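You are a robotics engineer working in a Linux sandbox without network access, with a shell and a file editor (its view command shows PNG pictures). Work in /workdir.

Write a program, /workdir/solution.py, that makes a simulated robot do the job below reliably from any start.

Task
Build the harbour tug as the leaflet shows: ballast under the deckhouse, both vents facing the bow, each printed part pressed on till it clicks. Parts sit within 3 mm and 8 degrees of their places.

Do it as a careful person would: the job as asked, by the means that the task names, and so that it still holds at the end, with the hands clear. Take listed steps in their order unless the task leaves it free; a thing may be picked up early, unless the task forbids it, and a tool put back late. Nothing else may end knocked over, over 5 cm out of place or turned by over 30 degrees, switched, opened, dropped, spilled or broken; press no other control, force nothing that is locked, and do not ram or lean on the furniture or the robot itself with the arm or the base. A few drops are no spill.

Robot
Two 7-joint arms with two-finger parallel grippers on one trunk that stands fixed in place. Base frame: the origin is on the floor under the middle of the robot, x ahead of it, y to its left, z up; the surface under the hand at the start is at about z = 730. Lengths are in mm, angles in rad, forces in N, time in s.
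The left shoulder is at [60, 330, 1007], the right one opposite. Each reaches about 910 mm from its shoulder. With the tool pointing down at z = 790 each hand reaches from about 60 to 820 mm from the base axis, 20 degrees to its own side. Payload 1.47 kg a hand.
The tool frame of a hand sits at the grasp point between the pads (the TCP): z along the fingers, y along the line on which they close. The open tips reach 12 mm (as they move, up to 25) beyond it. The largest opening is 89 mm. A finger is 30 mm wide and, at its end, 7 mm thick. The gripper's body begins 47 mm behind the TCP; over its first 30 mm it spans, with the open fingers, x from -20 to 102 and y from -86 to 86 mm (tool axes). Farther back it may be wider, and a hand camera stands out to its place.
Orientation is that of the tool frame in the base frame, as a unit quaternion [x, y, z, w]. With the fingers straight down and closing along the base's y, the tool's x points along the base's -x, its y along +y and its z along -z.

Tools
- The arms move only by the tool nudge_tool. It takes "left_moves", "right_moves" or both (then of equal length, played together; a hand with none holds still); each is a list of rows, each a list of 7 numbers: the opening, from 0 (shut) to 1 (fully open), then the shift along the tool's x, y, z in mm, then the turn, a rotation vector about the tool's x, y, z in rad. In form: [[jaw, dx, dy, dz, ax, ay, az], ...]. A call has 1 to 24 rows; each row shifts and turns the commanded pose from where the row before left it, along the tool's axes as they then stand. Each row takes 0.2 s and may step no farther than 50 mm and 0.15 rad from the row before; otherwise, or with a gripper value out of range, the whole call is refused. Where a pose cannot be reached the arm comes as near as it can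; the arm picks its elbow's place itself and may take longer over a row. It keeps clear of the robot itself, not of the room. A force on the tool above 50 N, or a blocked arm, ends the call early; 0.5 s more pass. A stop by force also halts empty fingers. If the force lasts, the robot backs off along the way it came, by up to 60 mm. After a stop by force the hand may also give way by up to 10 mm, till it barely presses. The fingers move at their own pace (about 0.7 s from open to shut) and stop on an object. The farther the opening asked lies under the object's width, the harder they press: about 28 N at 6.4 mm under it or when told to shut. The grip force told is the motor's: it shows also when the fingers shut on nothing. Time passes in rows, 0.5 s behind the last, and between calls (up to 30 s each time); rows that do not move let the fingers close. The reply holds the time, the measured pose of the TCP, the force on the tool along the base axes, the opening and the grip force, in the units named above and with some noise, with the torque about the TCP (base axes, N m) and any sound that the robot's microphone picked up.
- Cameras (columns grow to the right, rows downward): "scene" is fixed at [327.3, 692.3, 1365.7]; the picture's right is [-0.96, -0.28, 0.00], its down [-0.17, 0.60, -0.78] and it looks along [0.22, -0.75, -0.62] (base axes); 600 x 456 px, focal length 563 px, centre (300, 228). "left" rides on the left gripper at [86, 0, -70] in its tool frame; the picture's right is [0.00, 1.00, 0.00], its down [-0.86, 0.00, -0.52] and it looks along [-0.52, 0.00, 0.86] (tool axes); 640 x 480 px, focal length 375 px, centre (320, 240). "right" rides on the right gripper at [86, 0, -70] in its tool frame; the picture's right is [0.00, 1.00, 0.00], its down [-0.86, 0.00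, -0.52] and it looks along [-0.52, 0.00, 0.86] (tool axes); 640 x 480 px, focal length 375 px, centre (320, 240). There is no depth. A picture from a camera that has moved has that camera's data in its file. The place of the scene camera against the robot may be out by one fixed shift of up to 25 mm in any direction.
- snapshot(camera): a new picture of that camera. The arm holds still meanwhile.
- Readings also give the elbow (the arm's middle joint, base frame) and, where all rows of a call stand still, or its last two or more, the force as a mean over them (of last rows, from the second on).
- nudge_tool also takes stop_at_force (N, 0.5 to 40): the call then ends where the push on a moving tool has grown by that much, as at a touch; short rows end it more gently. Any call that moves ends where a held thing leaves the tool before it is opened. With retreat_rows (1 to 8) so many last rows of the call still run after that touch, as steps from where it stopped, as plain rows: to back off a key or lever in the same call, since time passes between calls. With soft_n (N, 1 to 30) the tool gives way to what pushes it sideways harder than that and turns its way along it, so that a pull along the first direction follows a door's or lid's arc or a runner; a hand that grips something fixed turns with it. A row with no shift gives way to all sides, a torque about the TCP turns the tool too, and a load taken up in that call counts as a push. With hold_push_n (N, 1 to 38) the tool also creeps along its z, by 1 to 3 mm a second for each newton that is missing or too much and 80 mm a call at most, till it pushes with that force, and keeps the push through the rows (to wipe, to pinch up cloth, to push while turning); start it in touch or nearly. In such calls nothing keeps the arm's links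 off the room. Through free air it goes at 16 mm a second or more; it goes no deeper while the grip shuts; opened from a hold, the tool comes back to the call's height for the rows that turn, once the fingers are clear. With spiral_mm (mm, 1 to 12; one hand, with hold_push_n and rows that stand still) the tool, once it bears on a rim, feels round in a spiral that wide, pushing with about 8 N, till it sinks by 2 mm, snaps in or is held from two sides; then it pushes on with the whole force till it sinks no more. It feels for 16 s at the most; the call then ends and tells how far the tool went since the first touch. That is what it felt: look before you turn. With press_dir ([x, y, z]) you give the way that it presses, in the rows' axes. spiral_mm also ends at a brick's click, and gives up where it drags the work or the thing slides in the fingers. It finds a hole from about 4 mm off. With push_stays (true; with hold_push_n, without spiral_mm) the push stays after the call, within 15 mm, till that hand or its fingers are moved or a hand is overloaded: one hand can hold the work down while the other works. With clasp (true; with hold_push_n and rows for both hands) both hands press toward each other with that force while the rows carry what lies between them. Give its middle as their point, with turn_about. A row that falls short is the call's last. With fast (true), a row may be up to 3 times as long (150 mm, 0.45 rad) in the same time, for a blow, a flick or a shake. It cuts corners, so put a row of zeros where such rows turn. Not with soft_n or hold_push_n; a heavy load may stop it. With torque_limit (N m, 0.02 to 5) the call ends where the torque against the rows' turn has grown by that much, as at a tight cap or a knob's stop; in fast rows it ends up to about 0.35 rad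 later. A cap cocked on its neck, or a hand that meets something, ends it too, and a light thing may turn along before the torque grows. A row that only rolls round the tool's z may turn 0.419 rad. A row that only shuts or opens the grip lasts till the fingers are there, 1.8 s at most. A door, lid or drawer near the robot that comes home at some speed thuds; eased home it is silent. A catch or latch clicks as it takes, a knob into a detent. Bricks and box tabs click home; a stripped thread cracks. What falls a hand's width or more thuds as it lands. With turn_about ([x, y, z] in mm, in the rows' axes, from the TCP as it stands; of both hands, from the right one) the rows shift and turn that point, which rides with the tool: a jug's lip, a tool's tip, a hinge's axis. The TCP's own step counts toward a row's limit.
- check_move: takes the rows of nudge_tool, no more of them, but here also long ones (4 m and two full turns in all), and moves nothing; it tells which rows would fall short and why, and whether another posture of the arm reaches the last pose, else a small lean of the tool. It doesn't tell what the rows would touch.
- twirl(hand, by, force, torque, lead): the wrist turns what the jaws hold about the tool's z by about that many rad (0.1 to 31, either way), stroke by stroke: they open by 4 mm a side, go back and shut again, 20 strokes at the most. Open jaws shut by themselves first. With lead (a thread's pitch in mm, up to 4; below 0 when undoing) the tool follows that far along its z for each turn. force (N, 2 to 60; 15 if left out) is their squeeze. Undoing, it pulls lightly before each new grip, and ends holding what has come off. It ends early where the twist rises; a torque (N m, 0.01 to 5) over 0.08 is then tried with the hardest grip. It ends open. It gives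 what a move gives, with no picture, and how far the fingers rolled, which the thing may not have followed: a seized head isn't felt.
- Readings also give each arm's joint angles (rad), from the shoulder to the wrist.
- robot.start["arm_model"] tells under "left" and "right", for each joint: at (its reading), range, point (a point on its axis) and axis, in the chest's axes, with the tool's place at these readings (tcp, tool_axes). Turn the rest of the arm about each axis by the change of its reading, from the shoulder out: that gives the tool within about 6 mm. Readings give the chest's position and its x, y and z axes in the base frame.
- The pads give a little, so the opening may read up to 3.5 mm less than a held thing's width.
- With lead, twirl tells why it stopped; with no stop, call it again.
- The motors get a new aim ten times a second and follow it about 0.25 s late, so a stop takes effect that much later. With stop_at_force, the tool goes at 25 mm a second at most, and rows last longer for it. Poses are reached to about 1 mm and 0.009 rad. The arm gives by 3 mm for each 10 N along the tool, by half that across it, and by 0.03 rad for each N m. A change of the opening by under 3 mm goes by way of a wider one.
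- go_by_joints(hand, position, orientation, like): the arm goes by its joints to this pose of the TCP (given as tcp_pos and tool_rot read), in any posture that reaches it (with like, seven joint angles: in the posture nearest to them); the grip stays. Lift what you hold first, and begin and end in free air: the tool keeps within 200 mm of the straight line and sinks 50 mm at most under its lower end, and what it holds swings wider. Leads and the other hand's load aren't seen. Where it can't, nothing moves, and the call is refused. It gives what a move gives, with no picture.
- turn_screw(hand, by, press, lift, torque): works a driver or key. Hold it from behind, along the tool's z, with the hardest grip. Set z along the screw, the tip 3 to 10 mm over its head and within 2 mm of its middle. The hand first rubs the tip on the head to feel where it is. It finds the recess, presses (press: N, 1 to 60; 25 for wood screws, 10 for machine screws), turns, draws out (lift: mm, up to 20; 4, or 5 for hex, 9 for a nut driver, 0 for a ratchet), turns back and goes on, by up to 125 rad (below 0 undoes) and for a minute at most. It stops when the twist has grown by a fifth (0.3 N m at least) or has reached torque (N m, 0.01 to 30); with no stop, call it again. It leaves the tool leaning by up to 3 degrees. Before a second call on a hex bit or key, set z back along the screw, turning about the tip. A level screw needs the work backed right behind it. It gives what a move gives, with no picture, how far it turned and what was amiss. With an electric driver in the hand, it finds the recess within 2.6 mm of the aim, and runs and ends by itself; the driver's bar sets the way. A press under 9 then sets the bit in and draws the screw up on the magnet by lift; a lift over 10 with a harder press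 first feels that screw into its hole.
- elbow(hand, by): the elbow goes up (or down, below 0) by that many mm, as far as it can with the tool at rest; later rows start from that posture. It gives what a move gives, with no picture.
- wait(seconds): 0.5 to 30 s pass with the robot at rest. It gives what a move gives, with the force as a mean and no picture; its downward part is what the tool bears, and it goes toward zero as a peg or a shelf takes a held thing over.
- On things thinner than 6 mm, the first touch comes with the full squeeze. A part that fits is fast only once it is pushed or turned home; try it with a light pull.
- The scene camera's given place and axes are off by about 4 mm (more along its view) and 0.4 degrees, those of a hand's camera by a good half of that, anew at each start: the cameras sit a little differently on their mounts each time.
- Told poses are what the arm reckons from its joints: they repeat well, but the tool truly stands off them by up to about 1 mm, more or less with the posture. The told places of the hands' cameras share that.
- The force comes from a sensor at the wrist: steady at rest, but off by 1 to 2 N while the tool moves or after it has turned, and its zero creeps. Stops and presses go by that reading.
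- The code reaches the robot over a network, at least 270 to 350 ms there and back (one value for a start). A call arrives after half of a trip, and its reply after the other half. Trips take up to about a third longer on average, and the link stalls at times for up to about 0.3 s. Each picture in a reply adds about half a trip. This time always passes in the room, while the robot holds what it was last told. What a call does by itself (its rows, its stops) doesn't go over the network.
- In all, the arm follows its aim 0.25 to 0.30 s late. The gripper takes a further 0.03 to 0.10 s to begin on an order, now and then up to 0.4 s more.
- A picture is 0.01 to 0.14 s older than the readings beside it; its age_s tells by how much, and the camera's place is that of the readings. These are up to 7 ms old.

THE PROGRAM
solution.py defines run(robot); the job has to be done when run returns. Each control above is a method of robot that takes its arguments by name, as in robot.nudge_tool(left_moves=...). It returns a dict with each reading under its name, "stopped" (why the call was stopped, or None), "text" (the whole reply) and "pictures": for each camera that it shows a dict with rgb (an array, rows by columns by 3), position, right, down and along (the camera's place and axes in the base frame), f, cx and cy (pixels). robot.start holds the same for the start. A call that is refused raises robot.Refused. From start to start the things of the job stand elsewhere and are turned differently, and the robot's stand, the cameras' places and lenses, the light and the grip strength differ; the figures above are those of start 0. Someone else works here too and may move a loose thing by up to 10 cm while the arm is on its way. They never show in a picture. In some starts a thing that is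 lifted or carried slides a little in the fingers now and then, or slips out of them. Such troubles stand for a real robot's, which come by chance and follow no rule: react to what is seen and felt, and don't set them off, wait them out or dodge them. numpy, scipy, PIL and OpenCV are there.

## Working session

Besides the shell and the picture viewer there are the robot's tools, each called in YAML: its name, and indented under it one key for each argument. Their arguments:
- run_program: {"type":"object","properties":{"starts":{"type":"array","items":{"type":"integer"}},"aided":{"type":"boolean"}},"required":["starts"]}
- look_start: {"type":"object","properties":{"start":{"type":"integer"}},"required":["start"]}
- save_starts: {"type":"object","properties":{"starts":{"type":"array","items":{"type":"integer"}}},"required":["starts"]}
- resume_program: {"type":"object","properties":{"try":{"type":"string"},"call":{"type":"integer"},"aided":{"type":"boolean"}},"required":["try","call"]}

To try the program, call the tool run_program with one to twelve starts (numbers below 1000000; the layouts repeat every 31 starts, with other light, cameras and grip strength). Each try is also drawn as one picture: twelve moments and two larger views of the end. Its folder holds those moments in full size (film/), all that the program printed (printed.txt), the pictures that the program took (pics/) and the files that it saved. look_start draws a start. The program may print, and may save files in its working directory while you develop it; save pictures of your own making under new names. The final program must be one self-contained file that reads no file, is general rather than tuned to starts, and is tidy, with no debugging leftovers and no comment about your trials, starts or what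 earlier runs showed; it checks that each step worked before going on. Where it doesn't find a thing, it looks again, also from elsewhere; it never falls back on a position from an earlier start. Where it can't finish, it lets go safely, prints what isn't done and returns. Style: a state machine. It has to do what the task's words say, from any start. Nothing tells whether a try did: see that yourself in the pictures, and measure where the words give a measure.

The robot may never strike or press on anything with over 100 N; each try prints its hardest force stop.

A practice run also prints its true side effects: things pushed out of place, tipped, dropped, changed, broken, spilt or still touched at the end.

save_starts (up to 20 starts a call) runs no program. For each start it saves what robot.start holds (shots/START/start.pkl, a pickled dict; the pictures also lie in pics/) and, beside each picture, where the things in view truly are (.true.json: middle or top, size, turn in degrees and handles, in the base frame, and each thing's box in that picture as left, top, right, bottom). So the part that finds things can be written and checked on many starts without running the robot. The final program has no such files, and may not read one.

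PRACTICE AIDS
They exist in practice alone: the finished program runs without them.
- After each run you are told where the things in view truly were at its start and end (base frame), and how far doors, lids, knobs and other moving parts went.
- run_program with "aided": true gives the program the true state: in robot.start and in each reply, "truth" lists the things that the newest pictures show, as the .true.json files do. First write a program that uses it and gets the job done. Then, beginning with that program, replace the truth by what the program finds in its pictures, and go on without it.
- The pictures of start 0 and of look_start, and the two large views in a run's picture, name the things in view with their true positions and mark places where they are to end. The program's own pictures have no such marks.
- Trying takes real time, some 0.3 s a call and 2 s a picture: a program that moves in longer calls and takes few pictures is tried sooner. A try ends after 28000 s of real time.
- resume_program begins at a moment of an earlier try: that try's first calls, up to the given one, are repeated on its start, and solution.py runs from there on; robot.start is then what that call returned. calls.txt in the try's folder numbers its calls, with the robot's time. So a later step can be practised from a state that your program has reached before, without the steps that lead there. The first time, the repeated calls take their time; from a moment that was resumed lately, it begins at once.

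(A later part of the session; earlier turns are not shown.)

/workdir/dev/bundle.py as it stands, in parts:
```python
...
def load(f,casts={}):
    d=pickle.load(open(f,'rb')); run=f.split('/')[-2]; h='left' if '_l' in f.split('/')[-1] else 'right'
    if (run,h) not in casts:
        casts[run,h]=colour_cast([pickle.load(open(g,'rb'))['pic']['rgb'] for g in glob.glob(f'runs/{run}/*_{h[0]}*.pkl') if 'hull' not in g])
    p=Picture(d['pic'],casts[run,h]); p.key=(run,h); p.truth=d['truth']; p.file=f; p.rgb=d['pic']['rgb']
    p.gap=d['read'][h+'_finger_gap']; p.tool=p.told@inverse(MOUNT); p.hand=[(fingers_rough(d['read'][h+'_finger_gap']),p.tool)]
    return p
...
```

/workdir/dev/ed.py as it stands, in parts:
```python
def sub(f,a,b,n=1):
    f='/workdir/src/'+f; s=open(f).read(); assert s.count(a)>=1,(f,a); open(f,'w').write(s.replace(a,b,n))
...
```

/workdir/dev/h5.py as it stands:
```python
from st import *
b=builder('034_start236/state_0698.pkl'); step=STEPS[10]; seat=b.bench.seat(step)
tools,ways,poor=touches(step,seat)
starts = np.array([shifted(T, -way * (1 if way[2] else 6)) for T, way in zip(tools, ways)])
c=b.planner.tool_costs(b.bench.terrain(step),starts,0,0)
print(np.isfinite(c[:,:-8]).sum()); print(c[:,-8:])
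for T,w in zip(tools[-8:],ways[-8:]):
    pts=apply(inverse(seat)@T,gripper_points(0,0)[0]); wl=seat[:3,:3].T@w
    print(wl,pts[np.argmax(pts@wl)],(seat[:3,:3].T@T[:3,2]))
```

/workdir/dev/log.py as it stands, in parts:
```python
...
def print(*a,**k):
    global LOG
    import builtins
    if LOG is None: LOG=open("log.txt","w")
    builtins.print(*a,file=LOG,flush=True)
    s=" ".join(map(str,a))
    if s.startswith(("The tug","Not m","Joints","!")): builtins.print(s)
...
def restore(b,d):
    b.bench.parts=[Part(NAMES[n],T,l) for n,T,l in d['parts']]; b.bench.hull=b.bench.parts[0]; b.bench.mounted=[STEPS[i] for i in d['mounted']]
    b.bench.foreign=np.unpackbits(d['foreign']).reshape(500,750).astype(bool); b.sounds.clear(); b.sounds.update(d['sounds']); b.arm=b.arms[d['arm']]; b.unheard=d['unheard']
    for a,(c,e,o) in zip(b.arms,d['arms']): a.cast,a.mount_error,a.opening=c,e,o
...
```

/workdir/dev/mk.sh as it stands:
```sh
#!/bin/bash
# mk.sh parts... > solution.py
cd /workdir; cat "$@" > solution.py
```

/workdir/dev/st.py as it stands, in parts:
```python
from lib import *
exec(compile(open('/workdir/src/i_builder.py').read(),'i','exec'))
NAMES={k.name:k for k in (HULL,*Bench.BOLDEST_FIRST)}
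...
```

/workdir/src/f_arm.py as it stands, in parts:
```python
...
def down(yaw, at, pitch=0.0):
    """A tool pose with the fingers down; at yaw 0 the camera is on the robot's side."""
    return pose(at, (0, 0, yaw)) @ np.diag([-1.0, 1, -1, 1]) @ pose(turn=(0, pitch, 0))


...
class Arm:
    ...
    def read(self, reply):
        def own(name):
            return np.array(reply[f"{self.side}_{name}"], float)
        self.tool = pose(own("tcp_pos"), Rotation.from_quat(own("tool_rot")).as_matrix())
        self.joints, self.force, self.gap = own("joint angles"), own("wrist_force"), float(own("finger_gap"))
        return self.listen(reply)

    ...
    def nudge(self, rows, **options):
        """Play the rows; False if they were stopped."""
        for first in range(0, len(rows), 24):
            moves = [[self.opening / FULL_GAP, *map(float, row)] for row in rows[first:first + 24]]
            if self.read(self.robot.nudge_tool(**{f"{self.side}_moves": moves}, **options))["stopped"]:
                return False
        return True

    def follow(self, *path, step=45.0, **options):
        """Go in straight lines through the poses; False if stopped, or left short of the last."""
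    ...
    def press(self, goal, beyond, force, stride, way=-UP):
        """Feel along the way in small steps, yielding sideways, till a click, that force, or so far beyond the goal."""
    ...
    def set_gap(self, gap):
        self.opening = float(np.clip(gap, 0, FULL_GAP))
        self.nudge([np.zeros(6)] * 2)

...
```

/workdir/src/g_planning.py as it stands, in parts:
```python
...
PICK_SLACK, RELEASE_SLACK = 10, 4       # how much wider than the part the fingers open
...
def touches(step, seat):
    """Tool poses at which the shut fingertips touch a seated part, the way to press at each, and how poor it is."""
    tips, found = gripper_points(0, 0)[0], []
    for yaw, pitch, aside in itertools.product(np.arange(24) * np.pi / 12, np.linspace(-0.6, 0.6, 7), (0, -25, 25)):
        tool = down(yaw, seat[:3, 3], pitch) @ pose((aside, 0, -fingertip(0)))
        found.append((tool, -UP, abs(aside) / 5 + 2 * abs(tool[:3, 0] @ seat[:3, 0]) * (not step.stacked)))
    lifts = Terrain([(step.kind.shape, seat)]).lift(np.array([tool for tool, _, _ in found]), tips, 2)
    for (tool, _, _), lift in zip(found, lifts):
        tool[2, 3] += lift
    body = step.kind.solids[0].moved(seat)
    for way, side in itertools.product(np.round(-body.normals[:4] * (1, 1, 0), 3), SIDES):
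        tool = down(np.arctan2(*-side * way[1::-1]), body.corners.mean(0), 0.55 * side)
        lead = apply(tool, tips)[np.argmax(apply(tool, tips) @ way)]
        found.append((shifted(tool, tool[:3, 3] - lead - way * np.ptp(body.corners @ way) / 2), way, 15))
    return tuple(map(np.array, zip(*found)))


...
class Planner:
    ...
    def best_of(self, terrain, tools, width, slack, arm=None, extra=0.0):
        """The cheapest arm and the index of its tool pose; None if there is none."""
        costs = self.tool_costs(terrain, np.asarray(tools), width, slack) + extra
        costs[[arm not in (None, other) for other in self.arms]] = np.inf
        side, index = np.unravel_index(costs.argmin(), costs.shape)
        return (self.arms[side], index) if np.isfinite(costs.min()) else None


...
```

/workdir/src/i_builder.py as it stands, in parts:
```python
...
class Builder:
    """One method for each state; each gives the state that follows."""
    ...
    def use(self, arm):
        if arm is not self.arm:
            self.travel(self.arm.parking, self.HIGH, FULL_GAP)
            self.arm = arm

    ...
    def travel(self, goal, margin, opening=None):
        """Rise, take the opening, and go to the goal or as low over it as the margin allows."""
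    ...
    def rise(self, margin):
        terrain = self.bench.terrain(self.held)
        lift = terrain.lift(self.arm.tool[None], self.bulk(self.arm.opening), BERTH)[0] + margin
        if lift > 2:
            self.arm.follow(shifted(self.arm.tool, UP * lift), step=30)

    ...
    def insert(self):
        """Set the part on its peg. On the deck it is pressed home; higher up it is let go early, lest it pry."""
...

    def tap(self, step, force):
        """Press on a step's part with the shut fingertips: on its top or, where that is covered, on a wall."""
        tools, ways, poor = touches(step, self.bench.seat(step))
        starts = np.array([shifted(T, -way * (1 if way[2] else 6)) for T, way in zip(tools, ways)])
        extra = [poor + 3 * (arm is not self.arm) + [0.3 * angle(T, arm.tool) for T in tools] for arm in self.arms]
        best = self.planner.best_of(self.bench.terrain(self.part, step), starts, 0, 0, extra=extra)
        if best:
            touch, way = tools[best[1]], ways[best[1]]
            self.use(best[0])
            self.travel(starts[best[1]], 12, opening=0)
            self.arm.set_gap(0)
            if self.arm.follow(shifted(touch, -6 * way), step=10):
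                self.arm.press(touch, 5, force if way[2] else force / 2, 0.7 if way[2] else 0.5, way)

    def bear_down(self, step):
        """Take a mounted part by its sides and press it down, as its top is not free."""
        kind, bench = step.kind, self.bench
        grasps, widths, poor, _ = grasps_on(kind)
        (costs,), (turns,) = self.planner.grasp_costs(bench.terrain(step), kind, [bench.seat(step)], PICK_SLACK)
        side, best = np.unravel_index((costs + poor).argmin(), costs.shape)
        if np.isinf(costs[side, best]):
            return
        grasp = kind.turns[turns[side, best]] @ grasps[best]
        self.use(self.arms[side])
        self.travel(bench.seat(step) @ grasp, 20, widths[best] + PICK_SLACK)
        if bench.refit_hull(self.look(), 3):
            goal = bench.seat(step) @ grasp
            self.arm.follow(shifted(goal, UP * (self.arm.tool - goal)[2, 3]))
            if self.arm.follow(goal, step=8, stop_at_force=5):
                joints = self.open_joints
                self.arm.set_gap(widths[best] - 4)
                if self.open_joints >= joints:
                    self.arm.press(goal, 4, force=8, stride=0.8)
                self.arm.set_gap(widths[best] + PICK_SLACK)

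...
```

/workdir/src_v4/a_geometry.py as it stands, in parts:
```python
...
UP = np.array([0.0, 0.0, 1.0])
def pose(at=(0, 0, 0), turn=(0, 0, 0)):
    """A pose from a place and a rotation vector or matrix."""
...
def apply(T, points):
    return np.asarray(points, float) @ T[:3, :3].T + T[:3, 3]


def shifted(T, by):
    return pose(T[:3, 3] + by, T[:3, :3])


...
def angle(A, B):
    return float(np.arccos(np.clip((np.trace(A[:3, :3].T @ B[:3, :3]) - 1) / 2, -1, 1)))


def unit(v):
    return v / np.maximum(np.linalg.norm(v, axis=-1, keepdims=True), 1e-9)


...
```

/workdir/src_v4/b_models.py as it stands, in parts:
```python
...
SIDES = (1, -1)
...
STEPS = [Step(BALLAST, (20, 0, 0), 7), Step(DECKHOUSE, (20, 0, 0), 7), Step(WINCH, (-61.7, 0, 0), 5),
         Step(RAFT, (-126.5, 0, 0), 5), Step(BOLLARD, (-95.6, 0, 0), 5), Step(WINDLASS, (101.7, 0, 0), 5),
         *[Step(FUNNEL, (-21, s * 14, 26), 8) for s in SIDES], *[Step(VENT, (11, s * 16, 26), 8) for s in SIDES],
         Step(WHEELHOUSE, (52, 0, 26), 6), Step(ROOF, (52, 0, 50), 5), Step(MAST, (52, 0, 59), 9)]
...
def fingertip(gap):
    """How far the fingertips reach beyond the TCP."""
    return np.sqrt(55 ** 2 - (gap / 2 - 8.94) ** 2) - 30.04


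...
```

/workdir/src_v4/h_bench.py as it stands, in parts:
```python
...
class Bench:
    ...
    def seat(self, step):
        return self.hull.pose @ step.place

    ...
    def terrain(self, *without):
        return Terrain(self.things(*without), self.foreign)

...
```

resume_program:
  try: "034_start236"
  call: 698

```text
start 236: the program ran to its end; ended at 1267 s after 36 calls; force stops 0; side effects: none; picture: runs/036_start236/film.png
truly, at the start (base frame, mm): tug hull middle [570.0, 168.0, 757.0], turned -92.0 degrees; ballast block middle [425.0, 254.0, 739.0], turned 175.0 degrees; deckhouse middle [730.0, 166.0, 747.0], turned -17.0 degrees; towing winch middle [747.0, 306.0, 744.0], turned 62.0 degrees; towing bollard middle [634.0, 446.0, 743.0], turned -20.0 degrees; life raft middle [746.0, 479.0, 742.0], turned 49.0 degrees; anchor windlass middle [790.0, 68.0, 741.0], turned -38.0 degrees; tug funnel middle [458.0, 143.0, 750.0], turned 95.0 degrees; tug funnel middle [443.0, -20.0, 750.0], turned -53.0 degrees; cowl vent middle [684.0, -198.0, 744.0], turned 160.0 degrees; cowl vent middle [767.0, -82.0, 744.0], turned 127.0 degrees; wheelhouse middle [698.0, 61.0, 744.0], turned -20.0 degrees; wheelhouse roof middle [397.0, 111.0, 739.0], turned 87.0 degrees; lamp mast middle [484.0, -239.0, 757.0], turned -134.0 degrees; corner post middle [536.0, -319.0, 766.0], turned 82.0 degrees; corner post middle [530.0, -381.0, 766.0], turned -96.0 degrees
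truly, at the end (base frame, mm): tug hull middle [569.0, 168.0, 757.0], turned -92.0 degrees; deckhouse middle [569.0, 148.0, 789.0], turned -92.0 degrees; towing winch middle [572.0, 230.0, 787.0], turned -92.0 degrees; towing bollard middle [573.0, 264.0, 785.0], turned 88.0 degrees; life raft middle [574.0, 295.0, 784.0], turned 88.0 degrees; anchor windlass middle [566.0, 66.0, 784.0], turned 87.0 degrees; tug funnel middle [556.0, 189.0, 818.0], turned -113.0 degrees; tug funnel middle [584.0, 188.0, 818.0], turned -14.0 degrees; cowl vent middle [585.0, 156.0, 812.0], turned -92.0 degrees; cowl vent middle [553.0, 157.0, 812.0], turned -92.0 degrees; wheelhouse middle [572.0, 116.0, 816.0], turned 89.0 degrees; wheelhouse roof middle [575.0, 115.0, 834.0], turned -92.0 degrees; lamp mast middle [580.0, 115.0, 862.0], turned 112.0 degrees; harbour tug leaflet middle [921.0, 231.0, 863.0], turned -89.0 degrees
! wheelhouse {'snap': 13, 'pop': 2}
! wheelhouse {'snap': 13, 'pop': 2}
```

```bash
cd /workdir; cat runs/036_start236/log.txt; ls runs/036_start236/pics; cat runs/036_start236/calls.txt | tail -40 | awk '{printf "%s ",$0}'; python - <<'E'
import cv2,glob,numpy as np
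fs=sorted(glob.glob('/workdir/runs/036_start236/pics/*.png'))[-2:]
ims=[cv2.imread(f) for f in fs]; ims=[cv2.resize(i,(900,680)) for i in ims]; cv2.imwrite('/workdir/dev/m.png',np.hstack(ims))
E
```

```text
      press [ 5.4 -0.6 -0.6] over floor 5.7 [-2.1 -1.   0.3]
! wheelhouse {'snap': 13, 'pop': 2}
      press [5.2 0.  0.1] over floor 5.7 [-3.7 -0.7  1.8]
! wheelhouse {'snap': 13, 'pop': 2}
757_right.json
757_right.png
774_right.json
774_right.png
775_scene.json
775_scene.png
695 1215.6 s nudge_tool 696 1216.9 s nudge_tool 697 1219.0 s nudge_tool 698 1219.4 s snapshot 699 1222.3 s nudge_tool 700 1223.5 s nudge_tool 701 1224.9 s nudge_tool 702 1228.6 s nudge_tool 703 1229.8 s nudge_tool 704 1231.0 s nudge_tool 705 1232.1 s nudge_tool 706 1233.2 s nudge_tool 707 1234.3 s nudge_tool 708 1235.4 s nudge_tool 709 1236.5 s nudge_tool 710 1237.7 s nudge_tool 711 1238.8 s nudge_tool 712 1239.9 s nudge_tool 713 1241.1 s nudge_tool 714 1242.2 s nudge_tool 715 1242.6 s snapshot 716 1243.2 s snapshot 717 1245.0 s nudge_tool 718 1246.1 s nudge_tool 719 1247.4 s nudge_tool 720 1249.5 s nudge_tool 721 1250.7 s nudge_tool 722 1251.8 s nudge_tool 723 1252.9 s nudge_tool 724 1254.2 s nudge_tool 725 1255.3 s nudge_tool 726 1256.5 s nudge_tool 727 1257.8 s nudge_tool 728 1259.0 s nudge_tool 729 1260.1 s nudge_tool 730 1261.2 s nudge_tool 731 1262.5 s nudge_tool 732 1263.6 s nudge_tool 733 1264.7 s nudge_tool 734 1266.3 s nudge_tool 
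```

View /workdir/dev/m.png

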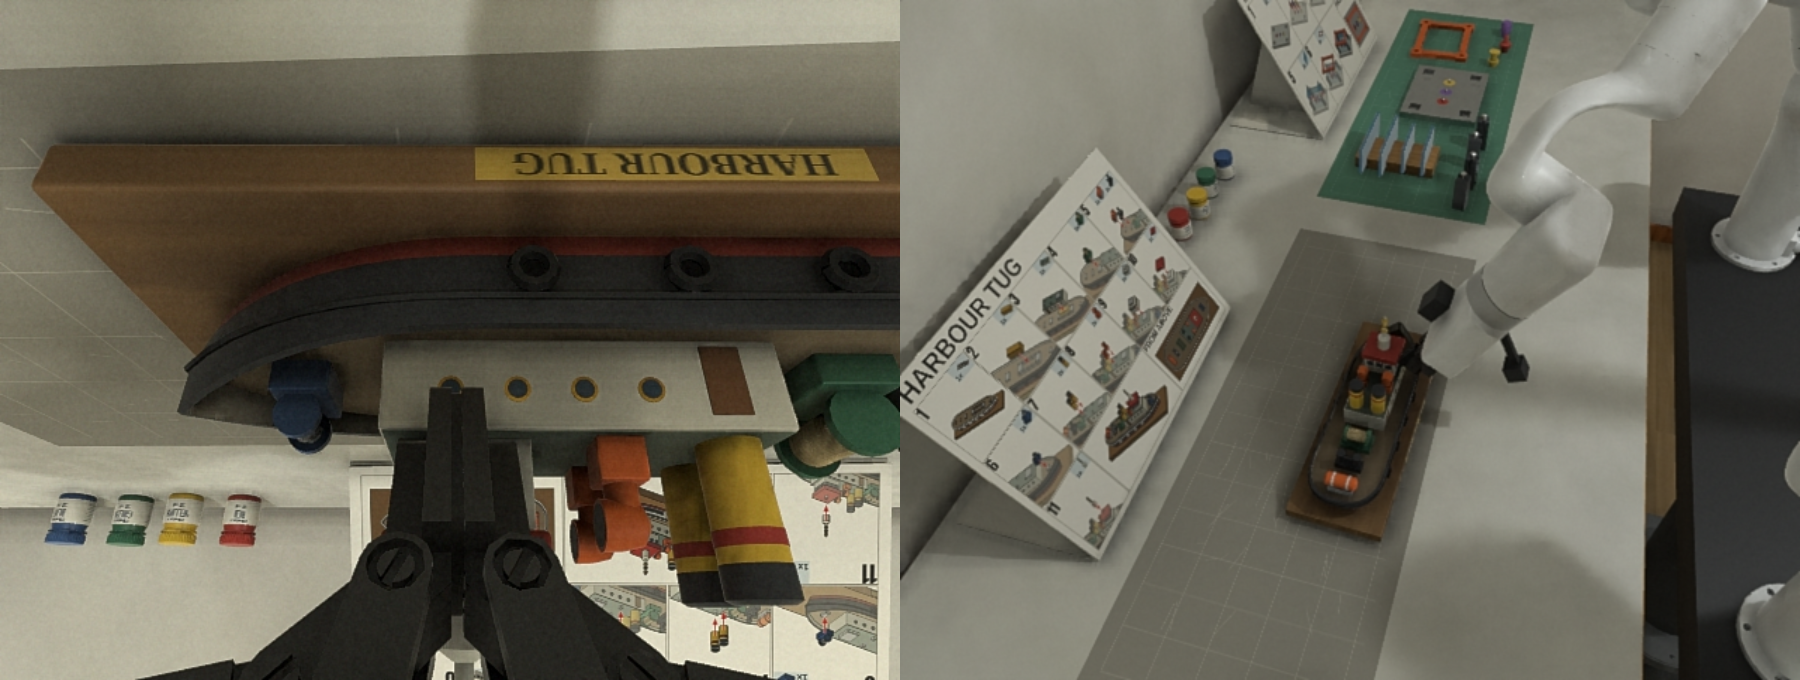

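```bash
cd /workdir; cat > dev/x8.py <<'E'

def run(robot):
    b=Builder(robot); restore(b,pickle.load(open('/workdir/runs/034_start236/state_0698.pkl','rb')))
    b.part=None; b.arm.opening=0; step=STEPS[11]; bench=b.bench
    b.bear_down(step); print('! roof borne down',dict(b.sounds),b.arm.force)
    a=b.arm; w=a.opening-PICK_SLACK
    a.follow(shifted(a.tool,UP*0.5)); a.set_gap(w-4); T=a.tool; print('! gripped',dict(b.sounds),a.force,a.gap)
    for h in (1.0,2.0,3.0):
        if b.open_joints<=0: break
        a.follow(shifted(T,UP*h)); print('! lifted',h,dict(b.sounds),a.force,(a.tool-T)[:3,3])
        a.press(T,4,force=8,stride=0.8); print('! pressed',dict(b.sounds),a.force,(a.tool-T)[:3,3])
    a.set_gap(w+10); print('! open',dict(b.sounds))
    b.rise(50)
E
dev/mk.sh src/[a-i]_*.py dev/log.py dev/x8.py
```

```text
(no output)
```

resume_program:
  try: "034_start236"
  call: 698

```text
start 236: the program ran to its end; ended at 1284 s after 46 calls; force stops 0; side effects: none; picture: runs/037_start236/film.png
truly, at the start (base frame, mm): tug hull middle [570.0, 168.0, 757.0], turned -92.0 degrees; ballast block middle [425.0, 254.0, 739.0], turned 175.0 degrees; deckhouse middle [730.0, 166.0, 747.0], turned -17.0 degrees; towing winch middle [747.0, 306.0, 744.0], turned 62.0 degrees; towing bollard middle [634.0, 446.0, 743.0], turned -20.0 degrees; life raft middle [746.0, 479.0, 742.0], turned 49.0 degrees; anchor windlass middle [790.0, 68.0, 741.0], turned -38.0 degrees; tug funnel middle [458.0, 143.0, 750.0], turned 95.0 degrees; tug funnel middle [443.0, -20.0, 750.0], turned -53.0 degrees; cowl vent middle [684.0, -198.0, 744.0], turned 160.0 degrees; cowl vent middle [767.0, -82.0, 744.0], turned 127.0 degrees; wheelhouse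 middle [698.0, 61.0, 744.0], turned -20.0 degrees; wheelhouse roof middle [397.0, 111.0, 739.0], turned 87.0 degrees; lamp mast middle [484.0, -239.0, 757.0], turned -134.0 degrees; corner post middle [536.0, -319.0, 766.0], turned 82.0 degrees; corner post middle [530.0, -381.0, 766.0], turned -96.0 degrees
truly, at the end (base frame, mm): tug hull middle [569.0, 168.0, 757.0], turned -92.0 degrees; deckhouse middle [569.0, 148.0, 789.0], turned -92.0 degrees; towing winch middle [572.0, 230.0, 787.0], turned -92.0 degrees; towing bollard middle [573.0, 264.0, 785.0], turned 88.0 degrees; life raft middle [574.0, 295.0, 784.0], turned 88.0 degrees; anchor windlass middle [566.0, 66.0, 784.0], turned 87.0 degrees; tug funnel middle [556.0, 189.0, 818.0], turned -113.0 degrees; tug funnel middle [584.0, 188.0, 818.0], turned -14.0 degrees; cowl vent middle [585.0, 156.0, 812.0], turned -92.0 degrees; cowl vent middle [553.0, 157.0, 812.0], turned -92.0 degrees; wheelhouse middle [568.0, 116.0, 813.0], turned 88.0 degrees; wheelhouse roof middle [568.0, 116.0, 831.0], turned -92.0 degrees; lamp mast middle [568.0, 116.0, 859.0], turned 112.0 degrees; harbour tug leaflet middle [921.0, 231.0, 863.0], turned -89.0 degrees
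! roof borne down {'snap': 13, 'pop': 2} [ 0.3 -0.3 -0.1]
! gripped {'snap': 13, 'pop': 2} [ 0.  -0.1 -0.1] 46.0
! lifted 1.0 {'snap': 13, 'pop': 2} [ 0.1 -0.1 -0.4] [0.4 0.3 1.5]
! pressed {'snap': 13, 'pop': 2} [-0.2  0.2  8.1] [ 0.2  0.5 -0.3]
! lifted 2.0 {'snap': 13, 'pop': 2} [1.1 1.2 0. ] [-0.3 -0.1  0. ]
! pressed {'snap': 13, 'pop': 2} [-1.1 -0.7  9.1] [-0.3 -0.2 -0.1]
! lifted 3.0 {'snap': 13, 'pop': 3} [ 0.   0.2 -0.3] [-0.6 -0.2  4.5]
! pressed {'snap': 14, 'pop': 3} [-0.5 -0.7  2.5] [ 0.2  0.6 -0.1]
! open {'snap': 14, 'pop': 3}
```

```bash
cd /workdir; cat > dev/x8.py <<'E'

def tell(robot,tag,arm,T0):
    r=robot.snapshot(camera='scene'); T={}
    for t in r['truth']: T.setdefault(t['name'],[]).append(t)
    out=[]
    for n in ('deckhouse','wheelhouse','wheelhouse roof','lamp mast'):
        for t in T.get(n,[]): out.append('%s %s %s t%s'%(n.split()[-1][:4],np.int32(t['centre']).tolist(),np.int32(t['foot_top_z']).tolist(),t['tilt']))
    print('!',tag,(arm.tool-T0)[:3,3],arm.force,list(arm.sounds.values()),'|',' '.join(out))
def run(robot):
    b=Builder(robot); restore(b,pickle.load(open('/workdir/runs/034_start236/state_0698.pkl','rb')))
    b.part=None; b.arm.opening=0; step=STEPS[11]; bench=b.bench; a=b.arm
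    tell(robot,'start',a,a.tool)
    b.bear_down(step)
    a=b.arm; w=a.opening-PICK_SLACK
    a.follow(shifted(a.tool,UP*0.5)); a.set_gap(w-4); T=a.tool; tell(robot,'grip',a,T)
    for k in range(6):
        a.nudge([np.r_[(1.2*UP)@a.tool[:3,:3],0,0,0]]); tell(robot,'up',a,T)
    for k in range(8):
        a.nudge([np.r_[(-1.2*UP)@a.tool[:3,:3],0,0,0]]); tell(robot,'dn',a,T)
    a.set_gap(w+10); tell(robot,'open',a,T)
    b.rise(50)
E
dev/mk.sh src/[a-i]_*.py dev/log.py dev/x8.py
```

```text
(no output)
```

resume_program:
  try: "034_start236"
  call: 698
  aided: true

```text
start 236: the program ran to its end; ended at 1277 s after 50 calls; force stops 0; side effects: none; picture: runs/038_start236/film.png
truly, at the start (base frame, mm): tug hull middle [570.0, 168.0, 757.0], turned -92.0 degrees; ballast block middle [425.0, 254.0, 739.0], turned 175.0 degrees; deckhouse middle [730.0, 166.0, 747.0], turned -17.0 degrees; towing winch middle [747.0, 306.0, 744.0], turned 62.0 degrees; towing bollard middle [634.0, 446.0, 743.0], turned -20.0 degrees; life raft middle [746.0, 479.0, 742.0], turned 49.0 degrees; anchor windlass middle [790.0, 68.0, 741.0], turned -38.0 degrees; tug funnel middle [458.0, 143.0, 750.0], turned 95.0 degrees; tug funnel middle [443.0, -20.0, 750.0], turned -53.0 degrees; cowl vent middle [684.0, -198.0, 744.0], turned 160.0 degrees; cowl vent middle [767.0, -82.0, 744.0], turned 127.0 degrees; wheelhouse middle [698.0, 61.0, 744.0], turned -20.0 degrees; wheelhouse roof middle [397.0, 111.0, 739.0], turned 87.0 degrees; lamp mast middle [484.0, -239.0, 757.0], turned -134.0 degrees; corner post middle [536.0, -319.0, 766.0], turned 82.0 degrees; corner post middle [530.0, -381.0, 766.0], turned -96.0 degrees
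truly, at the end (base frame, mm): tug hull middle [569.0, 168.0, 757.0], turned -92.0 degrees; deckhouse middle [569.0, 148.0, 789.0], turned -92.0 degrees; towing winch middle [572.0, 230.0, 787.0], turned -92.0 degrees; towing bollard middle [573.0, 264.0, 785.0], turned 88.0 degrees; life raft middle [574.0, 295.0, 784.0], turned 88.0 degrees; anchor windlass middle [566.0, 66.0, 784.0], turned 87.0 degrees; tug funnel middle [556.0, 189.0, 818.0], turned -113.0 degrees; tug funnel middle [584.0, 188.0, 818.0], turned -14.0 degrees; cowl vent middle [585.0, 156.0, 812.0], turned -92.0 degrees; cowl vent middle [553.0, 157.0, 812.0], turned -92.0 degrees; wheelhouse middle [568.0, 116.0, 813.0], turned 88.0 degrees; wheelhouse roof middle [568.0, 116.0, 831.0], turned -92.0 degrees; lamp mast middle [568.0, 116.0, 859.0], turned 112.0 degrees; harbour tug leaflet middle [921.0, 231.0, 863.0], turned -89.0 degrees
25, 843] t0 mast [568, 116, 862] [835, 889] t0
! up [-0.2 -0.1  3.5] [-0.1 -0.1 -0.6] [13, 2] | deck [569, 148, 789] [772, 806] t0 whee [568, 116, 816] [802, 831] t0 roof [568, 116, 835] [826, 844] t0 mast [568, 116, 863] [836, 890] t0
! up [-0.2 -0.1  4.5] [ 0.1 -0.2 -0.8] [13, 2] | deck [569, 148, 789] [772, 806] t0 whee [568, 116, 817] [803, 832] t0 roof [568, 116, 836] [827, 845] t0 mast [568, 116, 864] [837, 891] t0
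! up [-0.1 -0.1  6.7] [ 0.   0.  -0.7] [13, 2] | deck [569, 148, 789] [772, 806] t0 whee [568, 116, 819] [804, 833] t0 roof [568, 116, 838] [828, 847] t0 mast [568, 116, 866] [839, 893] t0
! up [-0.2 -0.1  7.2] [ 0.1 -0.1 -0.8] [13, 2] | deck [569, 148, 789] [772, 806] t0 whee [568, 116, 820] [805, 834] t0 roof [568, 116, 838] [829, 847] t0 mast [568, 116, 866] [839, 893] t0
! dn [-0.4 -0.5  5.5] [ 0.   0.  -0.7] [13, 2] | deck [569, 148, 789] [772, 806] t0 whee [568, 116, 818] [804, 833] t0 roof [568, 116, 837] [828, 846] t0 mast [568, 116, 865] [838, 892] t0
! dn [-0.2  0.   4.8] [ 0.2  0.  -0.2] [13, 2] | deck [569, 148, 789] [772, 806] t0 whee [568, 116, 817] [803, 832] t0 roof [568, 116, 836] [827, 845] t0 mast [568, 116, 864] [837, 891] t0
! dn [-0.2 -0.1  3.4] [-0.1  0.1 -0.5] [13, 2] | deck [569, 148, 789] [772, 806] t0 whee [568, 116, 816] [801, 830] t0 roof [568, 116, 834] [825, 843] t0 mast [568, 116, 863] [836, 890] t0
! dn [-0.2 -0.1  2.2] [ 0.   0.2 -0.6] [13, 2] | deck [569, 148, 789] [772, 806] t0 whee [568, 116, 815] [800, 829] t0 roof [568, 116, 833] [824, 842] t0 mast [568, 116, 861] [834, 888] t0
! dn [-0.2  0.1  1.3] [0.  0.1 0.2] [13, 2] | deck [569, 148, 789] [772, 806] t0 whee [568, 116, 814] [799, 828] t0 roof [568, 116, 832] [823, 841] t0 mast [568, 116, 861] [834, 888] t0
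! dn [-0.2  0.   1.1] [-0.1 -0.2  1.7] [13, 2] | deck [569, 148, 789] [772, 806] t0 whee [568, 116, 814] [799, 828] t0 roof [568, 116, 832] [823, 841] t0 mast [568, 116, 860] [833, 887] t0
! dn [-0.3 -0.2  0. ] [-0.2 -0.1  3. ] [13, 2] | deck [569, 148, 789] [772, 806] t0 whee [568, 116, 813] [798, 827] t0 roof [568, 116, 831] [822, 840] t0 mast [568, 116, 859] [832, 886] t0
! dn [-0.3 -0.2  0. ] [-0.7 -0.5  4. ] [13, 2] | deck [569, 148, 789] [772, 806] t0 whee [568, 116, 813] [798, 827] t0 roof [568, 116, 831] [822, 840] t0 mast [568, 116, 859] [832, 886] t0
! open [-0.3 -0.2  0. ] [0.  0.1 0.1] [13, 2] | deck [569, 148, 789] [772, 806] t0 whee [568, 116, 813] [798, 827] t0 roof [568, 116, 831] [822, 840] t0 mast [568, 116, 859] [832, 886] t0
```

```bash
cd /workdir; cat runs/038_start236/log.txt
```

```text
! start [0. 0. 0.] [-0.5  0.9  0.7] [13, 2] | deck [569, 148, 789] [772, 806] t0 whee [567, 116, 813] [798, 827] t0 roof [567, 116, 831] [822, 840] t0 mast [567, 116, 859] [832, 886] t0
      hull [-0.3 -0.2  0.5 -0.2  0.   0. ] 0.75/521 True
      press [ 0.2  0.1 -0.1] over floor 4.9 [-0.4  0.3  8.2]
! grip [0. 0. 0.] [-1.1  0.1  0.1] [13, 2] | deck [569, 148, 789] [772, 806] t0 whee [568, 116, 813] [798, 827] t0 roof [568, 116, 831] [822, 840] t0 mast [568, 116, 859] [832, 886] t0
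! up [-0.4 -0.2  1.6] [-0.6  0.1 -0.6] [13, 2] | deck [569, 148, 789] [772, 806] t0 whee [568, 116, 814] [799, 828] t0 roof [568, 116, 832] [823, 841] t0 mast [568, 116, 861] [834, 888] t0
! up [-0.4 -0.2  2.4] [ 0.1  0.1 -0.9] [13, 2] | deck [569, 148, 789] [772, 806] t0 whee [568, 116, 815] [801, 830] t0 roof [568, 116, 834] [825, 843] t0 mast [568, 116, 862] [835, 889] t0
! up [-0.2 -0.1  3.5] [-0.1 -0.1 -0.6] [13, 2] | deck [569, 148, 789] [772, 806] t0 whee [568, 116, 816] [802, 831] t0 roof [568, 116, 835] [826, 844] t0 mast [568, 116, 863] [836, 890] t0
! up [-0.2 -0.1  4.5] [ 0.1 -0.2 -0.8] [13, 2] | deck [569, 148, 789] [772, 806] t0 whee [568, 116, 817] [803, 832] t0 roof [568, 116, 836] [827, 845] t0 mast [568, 116, 864] [837, 891] t0
! up [-0.1 -0.1  6.7] [ 0.   0.  -0.7] [13, 2] | deck [569, 148, 789] [772, 806] t0 whee [568, 116, 819] [804, 833] t0 roof [568, 116, 838] [828, 847] t0 mast [568, 116, 866] [839, 893] t0
! up [-0.2 -0.1  7.2] [ 0.1 -0.1 -0.8] [13, 2] | deck [569, 148, 789] [772, 806] t0 whee [568, 116, 820] [805, 834] t0 roof [568, 116, 838] [829, 847] t0 mast [568, 116, 866] [839, 893] t0
! dn [-0.4 -0.5  5.5] [ 0.   0.  -0.7] [13, 2] | deck [569, 148, 789] [772, 806] t0 whee [568, 116, 818] [804, 833] t0 roof [568, 116, 837] [828, 846] t0 mast [568, 116, 865] [838, 892] t0
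! dn [-0.2  0.   4.8] [ 0.2  0.  -0.2] [13, 2] | deck [569, 148, 789] [772, 806] t0 whee [568, 116, 817] [803, 832] t0 roof [568, 116, 836] [827, 845] t0 mast [568, 116, 864] [837, 891] t0
! dn [-0.2 -0.1  3.4] [-0.1  0.1 -0.5] [13, 2] | deck [569, 148, 789] [772, 806] t0 whee [568, 116, 816] [801, 830] t0 roof [568, 116, 834] [825, 843] t0 mast [568, 116, 863] [836, 890] t0
! dn [-0.2 -0.1  2.2] [ 0.   0.2 -0.6] [13, 2] | deck [569, 148, 789] [772, 806] t0 whee [568, 116, 815] [800, 829] t0 roof [568, 116, 833] [824, 842] t0 mast [568, 116, 861] [834, 888] t0
! dn [-0.2  0.1  1.3] [0.  0.1 0.2] [13, 2] | deck [569, 148, 789] [772, 806] t0 whee [568, 116, 814] [799, 828] t0 roof [568, 116, 832] [823, 841] t0 mast [568, 116, 861] [834, 888] t0
! dn [-0.2  0.   1.1] [-0.1 -0.2  1.7] [13, 2] | deck [569, 148, 789] [772, 806] t0 whee [568, 116, 814] [799, 828] t0 roof [568, 116, 832] [823, 841] t0 mast [568, 116, 860] [833, 887] t0
! dn [-0.3 -0.2  0. ] [-0.2 -0.1  3. ] [13, 2] | deck [569, 148, 789] [772, 806] t0 whee [568, 116, 813] [798, 827] t0 roof [568, 116, 831] [822, 840] t0 mast [568, 116, 859] [832, 886] t0
! dn [-0.3 -0.2  0. ] [-0.7 -0.5  4. ] [13, 2] | deck [569, 148, 789] [772, 806] t0 whee [568, 116, 813] [798, 827] t0 roof [568, 116, 831] [822, 840] t0 mast [568, 116, 859] [832, 886] t0
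! open [-0.3 -0.2  0. ] [0.  0.1 0.1] [13, 2] | deck [569, 148, 789] [772, 806] t0 whee [568, 116, 813] [798, 827] t0 roof [568, 116, 831] [822, 840] t0 mast [568, 116, 859] [832, 886] t0
```

```bash
cd /workdir; python - <<'E'
import sys; sys.path.insert(0,'dev')
from ed import *
s=open('src/i_builder.py').read()
a=s.index("    def tap(self"); b=s.index("    def bear_down")
s=s[:a]+'''    def tap(self, step, force):
        """Press on a step's part with the shut fingertips: on its top or, where that is covered, down a wall."""
        tools, ways, poor = touches(step, self.bench.seat(step))
        clear = np.array([shifted(T, -way * (1 if way[2] == -1 else 9)) for T, way in zip(tools, ways)])
        extra = [poor + 3 * (arm is not self.arm) + [0.3 * angle(T, arm.tool) for T in tools] for arm in self.arms]
        best = self.planner.best_of(self.bench.terrain(self.part, step), clear, 0, 0, extra=extra)
        if best:
            touch, way = tools[best[1]], ways[best[1]]
            self.use(best[0])
            self.travel(clear[best[1]], 12, opening=0)
            self.arm.set_gap(0)
            if self.arm.follow(shifted(touch, -9 * way), shifted(touch, -5 * way), step=10):
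                self.arm.press(touch, 5, force, 0.7, way)
            self.arm.follow(shifted(touch, -9 * way))

'''+s[b:]
open('src/i_builder.py','w').write(s)
sub('g_planning.py','''    for way, side in itertools.product(np.round(-body.normals[:4] * (1, 1, 0), 3), SIDES):
        tool = down(np.arctan2(*-side * way[1::-1]), body.corners.mean(0), 0.55 * side)
        lead = apply(tool, tips)[np.argmax(apply(tool, tips) @ way)]
        found.append((shifted(tool, tool[:3, 3] - lead - way * np.ptp(body.corners @ way) / 2), way, 15))
''','''    for outward, side in itertools.product(body.normals[:4], SIDES):
        spot = body.corners.mean(0) + outward * np.ptp(body.corners @ outward) / 2
        tool = down(np.arctan2(*side * outward[1::-1]), spot, 0.55 * side) @ pose((-15.2 * side, 0, 1.5 - fingertip(0)))
        found.append((tool, -unit(outward + UP), 15))
''')
E
sed -i 's/(1 if way\[2\] else 6)/(1 if way[2]==-1 else 9)/; s/wl=seat\[:3,:3\].T@w/wl=seat[:3,:3].T@w*(1,1,0)/' dev/h5.py; cd dev; OMP_NUM_THREADS=1 python h5.py; cd ..
python - <<'E'
s=open('/workdir/dev/x8.py').read()
s=s[:s.index("    b.bear_down")]+'''    for f in (2.5,6):
        if b.open_joints: b.tap(STEPS[10],f); tell(robot,'tap',a,a.tool)
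    b.rise(50); tell(robot,'end',a,a.tool)
'''
open('/workdir/dev/x8.py','w').write(s)
E
dev/mk.sh src/[a-i]_*.py dev/log.py dev/x8.py
```

```text
0
[[ inf  inf  inf  inf 2.2  2.13 2.19 2.24]
 [ inf  inf  inf  inf 2.2  2.13 2.2  2.24]]
[ 0.   -0.71 -0.  ] [ 6.85 19.92 12.28] [ 0.   -0.53 -0.85]
[ 0.   -0.71 -0.  ] [ 6.85 19.92 12.28] [ 0.   -0.53 -0.85]
[ 0.71 -0.   -0.  ] [-17.92  -6.85  12.3 ] [ 0.52 -0.   -0.85]
[ 0.71 -0.   -0.  ] [-17.92  -6.85  12.3 ] [ 0.52 -0.   -0.85]
[ 0.    0.71 -0.  ] [  6.85 -19.92  12.28] [ 0.    0.52 -0.86]
[ 0.    0.71 -0.  ] [  6.85 -19.92  12.28] [ 0.    0.52 -0.86]
[-0.71 -0.   -0.  ] [17.92 -6.85 12.3 ] [-0.52 -0.   -0.85]
[-0.71 -0.   -0.  ] [17.92 -6.85 12.3 ] [-0.52 -0.   -0.85]
```

resume_program:
  try: "034_start236"
  call: 698
  aided: true

```text
start 236: the program ran to its end; ended at 1260 s after 31 calls; force stops 0; side effects: none; picture: runs/039_start236/film.png
truly, at the start (base frame, mm): tug hull middle [570.0, 168.0, 757.0], turned -92.0 degrees; ballast block middle [425.0, 254.0, 739.0], turned 175.0 degrees; deckhouse middle [730.0, 166.0, 747.0], turned -17.0 degrees; towing winch middle [747.0, 306.0, 744.0], turned 62.0 degrees; towing bollard middle [634.0, 446.0, 743.0], turned -20.0 degrees; life raft middle [746.0, 479.0, 742.0], turned 49.0 degrees; anchor windlass middle [790.0, 68.0, 741.0], turned -38.0 degrees; tug funnel middle [458.0, 143.0, 750.0], turned 95.0 degrees; tug funnel middle [443.0, -20.0, 750.0], turned -53.0 degrees; cowl vent middle [684.0, -198.0, 744.0], turned 160.0 degrees; cowl vent middle [767.0, -82.0, 744.0], turned 127.0 degrees; wheelhouse middle [698.0, 61.0, 744.0], turned -20.0 degrees; wheelhouse roof middle [397.0, 111.0, 739.0], turned 87.0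 degrees; lamp mast middle [484.0, -239.0, 757.0], turned -134.0 degrees; corner post middle [536.0, -319.0, 766.0], turned 82.0 degrees; corner post middle [530.0, -381.0, 766.0], turned -96.0 degrees
truly, at the end (base frame, mm): tug hull middle [569.0, 168.0, 757.0], turned -92.0 degrees; deckhouse middle [569.0, 148.0, 789.0], turned -92.0 degrees; towing winch middle [572.0, 230.0, 787.0], turned -92.0 degrees; towing bollard middle [573.0, 264.0, 785.0], turned 88.0 degrees; life raft middle [574.0, 295.0, 784.0], turned 88.0 degrees; anchor windlass middle [566.0, 66.0, 784.0], turned 87.0 degrees; tug funnel middle [556.0, 189.0, 818.0], turned -113.0 degrees; tug funnel middle [584.0, 188.0, 818.0], turned -14.0 degrees; cowl vent middle [585.0, 156.0, 812.0], turned -92.0 degrees; cowl vent middle [553.0, 157.0, 812.0], turned -92.0 degrees; wheelhouse middle [568.0, 116.0, 813.0], turned 88.0 degrees; wheelhouse roof middle [568.0, 116.0, 831.0], turned -92.0 degrees; lamp mast middle [568.0, 116.0, 859.0], turned 112.0 degrees; harbour tug leaflet middle [921.0, 231.0, 863.0], turned -89.0 degrees
! start [0. 0. 0.] [-0.5  0.9  0.7] [13, 2] | deck [569, 148, 789] [772, 806] t0 whee [567, 116, 813] [798, 827] t0 roof [567, 116, 831] [822, 840] t0 mast [567, 116, 859] [832, 886] t0
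! tap [0. 0. 0.] [-0.8  1.3  0.7] [13, 2] | deck [569, 148, 789] [772, 806] t0 whee [568, 116, 813] [798, 827] t0 roof [568, 116, 831] [822, 840] t0 mast [568, 116, 859] [832, 886] t0
! tap [0. 0. 0.] [-0.9  1.4  0.8] [14, 2] | deck [569, 148, 789] [772, 806] t0 whee [568, 116, 813] [798, 827] t0 roof [568, 116, 831] [822, 840] t0 mast [568, 116, 859] [832, 886] t0
! end [0. 0. 0.] [-0.8  1.1  0.7] [14, 2] | deck [569, 148, 789] [772, 806] t0 whee [568, 116, 813] [798, 827] t0 roof [568, 116, 831] [822, 840] t0 mast [568, 116, 859] [832, 886] t0
```

```bash
cd /workdir; cat runs/039_start236/log.txt
```

```text
! start [0. 0. 0.] [-0.5  0.9  0.7] [13, 2] | deck [569, 148, 789] [772, 806] t0 whee [567, 116, 813] [798, 827] t0 roof [567, 116, 831] [822, 840] t0 mast [567, 116, 859] [832, 886] t0
      press [ 2.3  0.3 -3.4] over floor 5.8 [-3.3 -1.4  1. ]
! tap [0. 0. 0.] [-0.8  1.3  0.7] [13, 2] | deck [569, 148, 789] [772, 806] t0 whee [568, 116, 813] [798, 827] t0 roof [568, 116, 831] [822, 840] t0 mast [568, 116, 859] [832, 886] t0
       ['heard: snap'] [-6.   0.5  3.3]
      press [ 2.8  0.  -2.5] over floor 5.7 [-5.  -0.7  2.3]
! tap [0. 0. 0.] [-0.9  1.4  0.8] [14, 2] | deck [569, 148, 789] [772, 806] t0 whee [568, 116, 813] [798, 827] t0 roof [568, 116, 831] [822, 840] t0 mast [568, 116, 859] [832, 886] t0
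! end [0. 0. 0.] [-0.8  1.1  0.7] [14, 2] | deck [569, 148, 789] [772, 806] t0 whee [568, 116, 813] [798, 827] t0 roof [568, 116, 831] [822, 840] t0 mast [568, 116, 859] [832, 886] t0
```

```bash
cd /workdir; ls; wc -l src/*; cat dev/mk.sh
```

```text
dev
pics
runs
shots
solution.py
src
src_old
src_v1
src_v2
src_v3
src_v4
start0
  174 src/a_geometry.py
  213 src/b_models.py
  157 src/c_edges.py
  222 src/d_fit.py
   72 src/e_kinematics.py
  119 src/f_arm.py
  249 src/g_planning.py
  124 src/h_bench.py
  457 src/i_builder.py
 1787 total
#!/bin/bash
# mk.sh parts... > solution.py
cd /workdir; cat "$@" > solution.py
```

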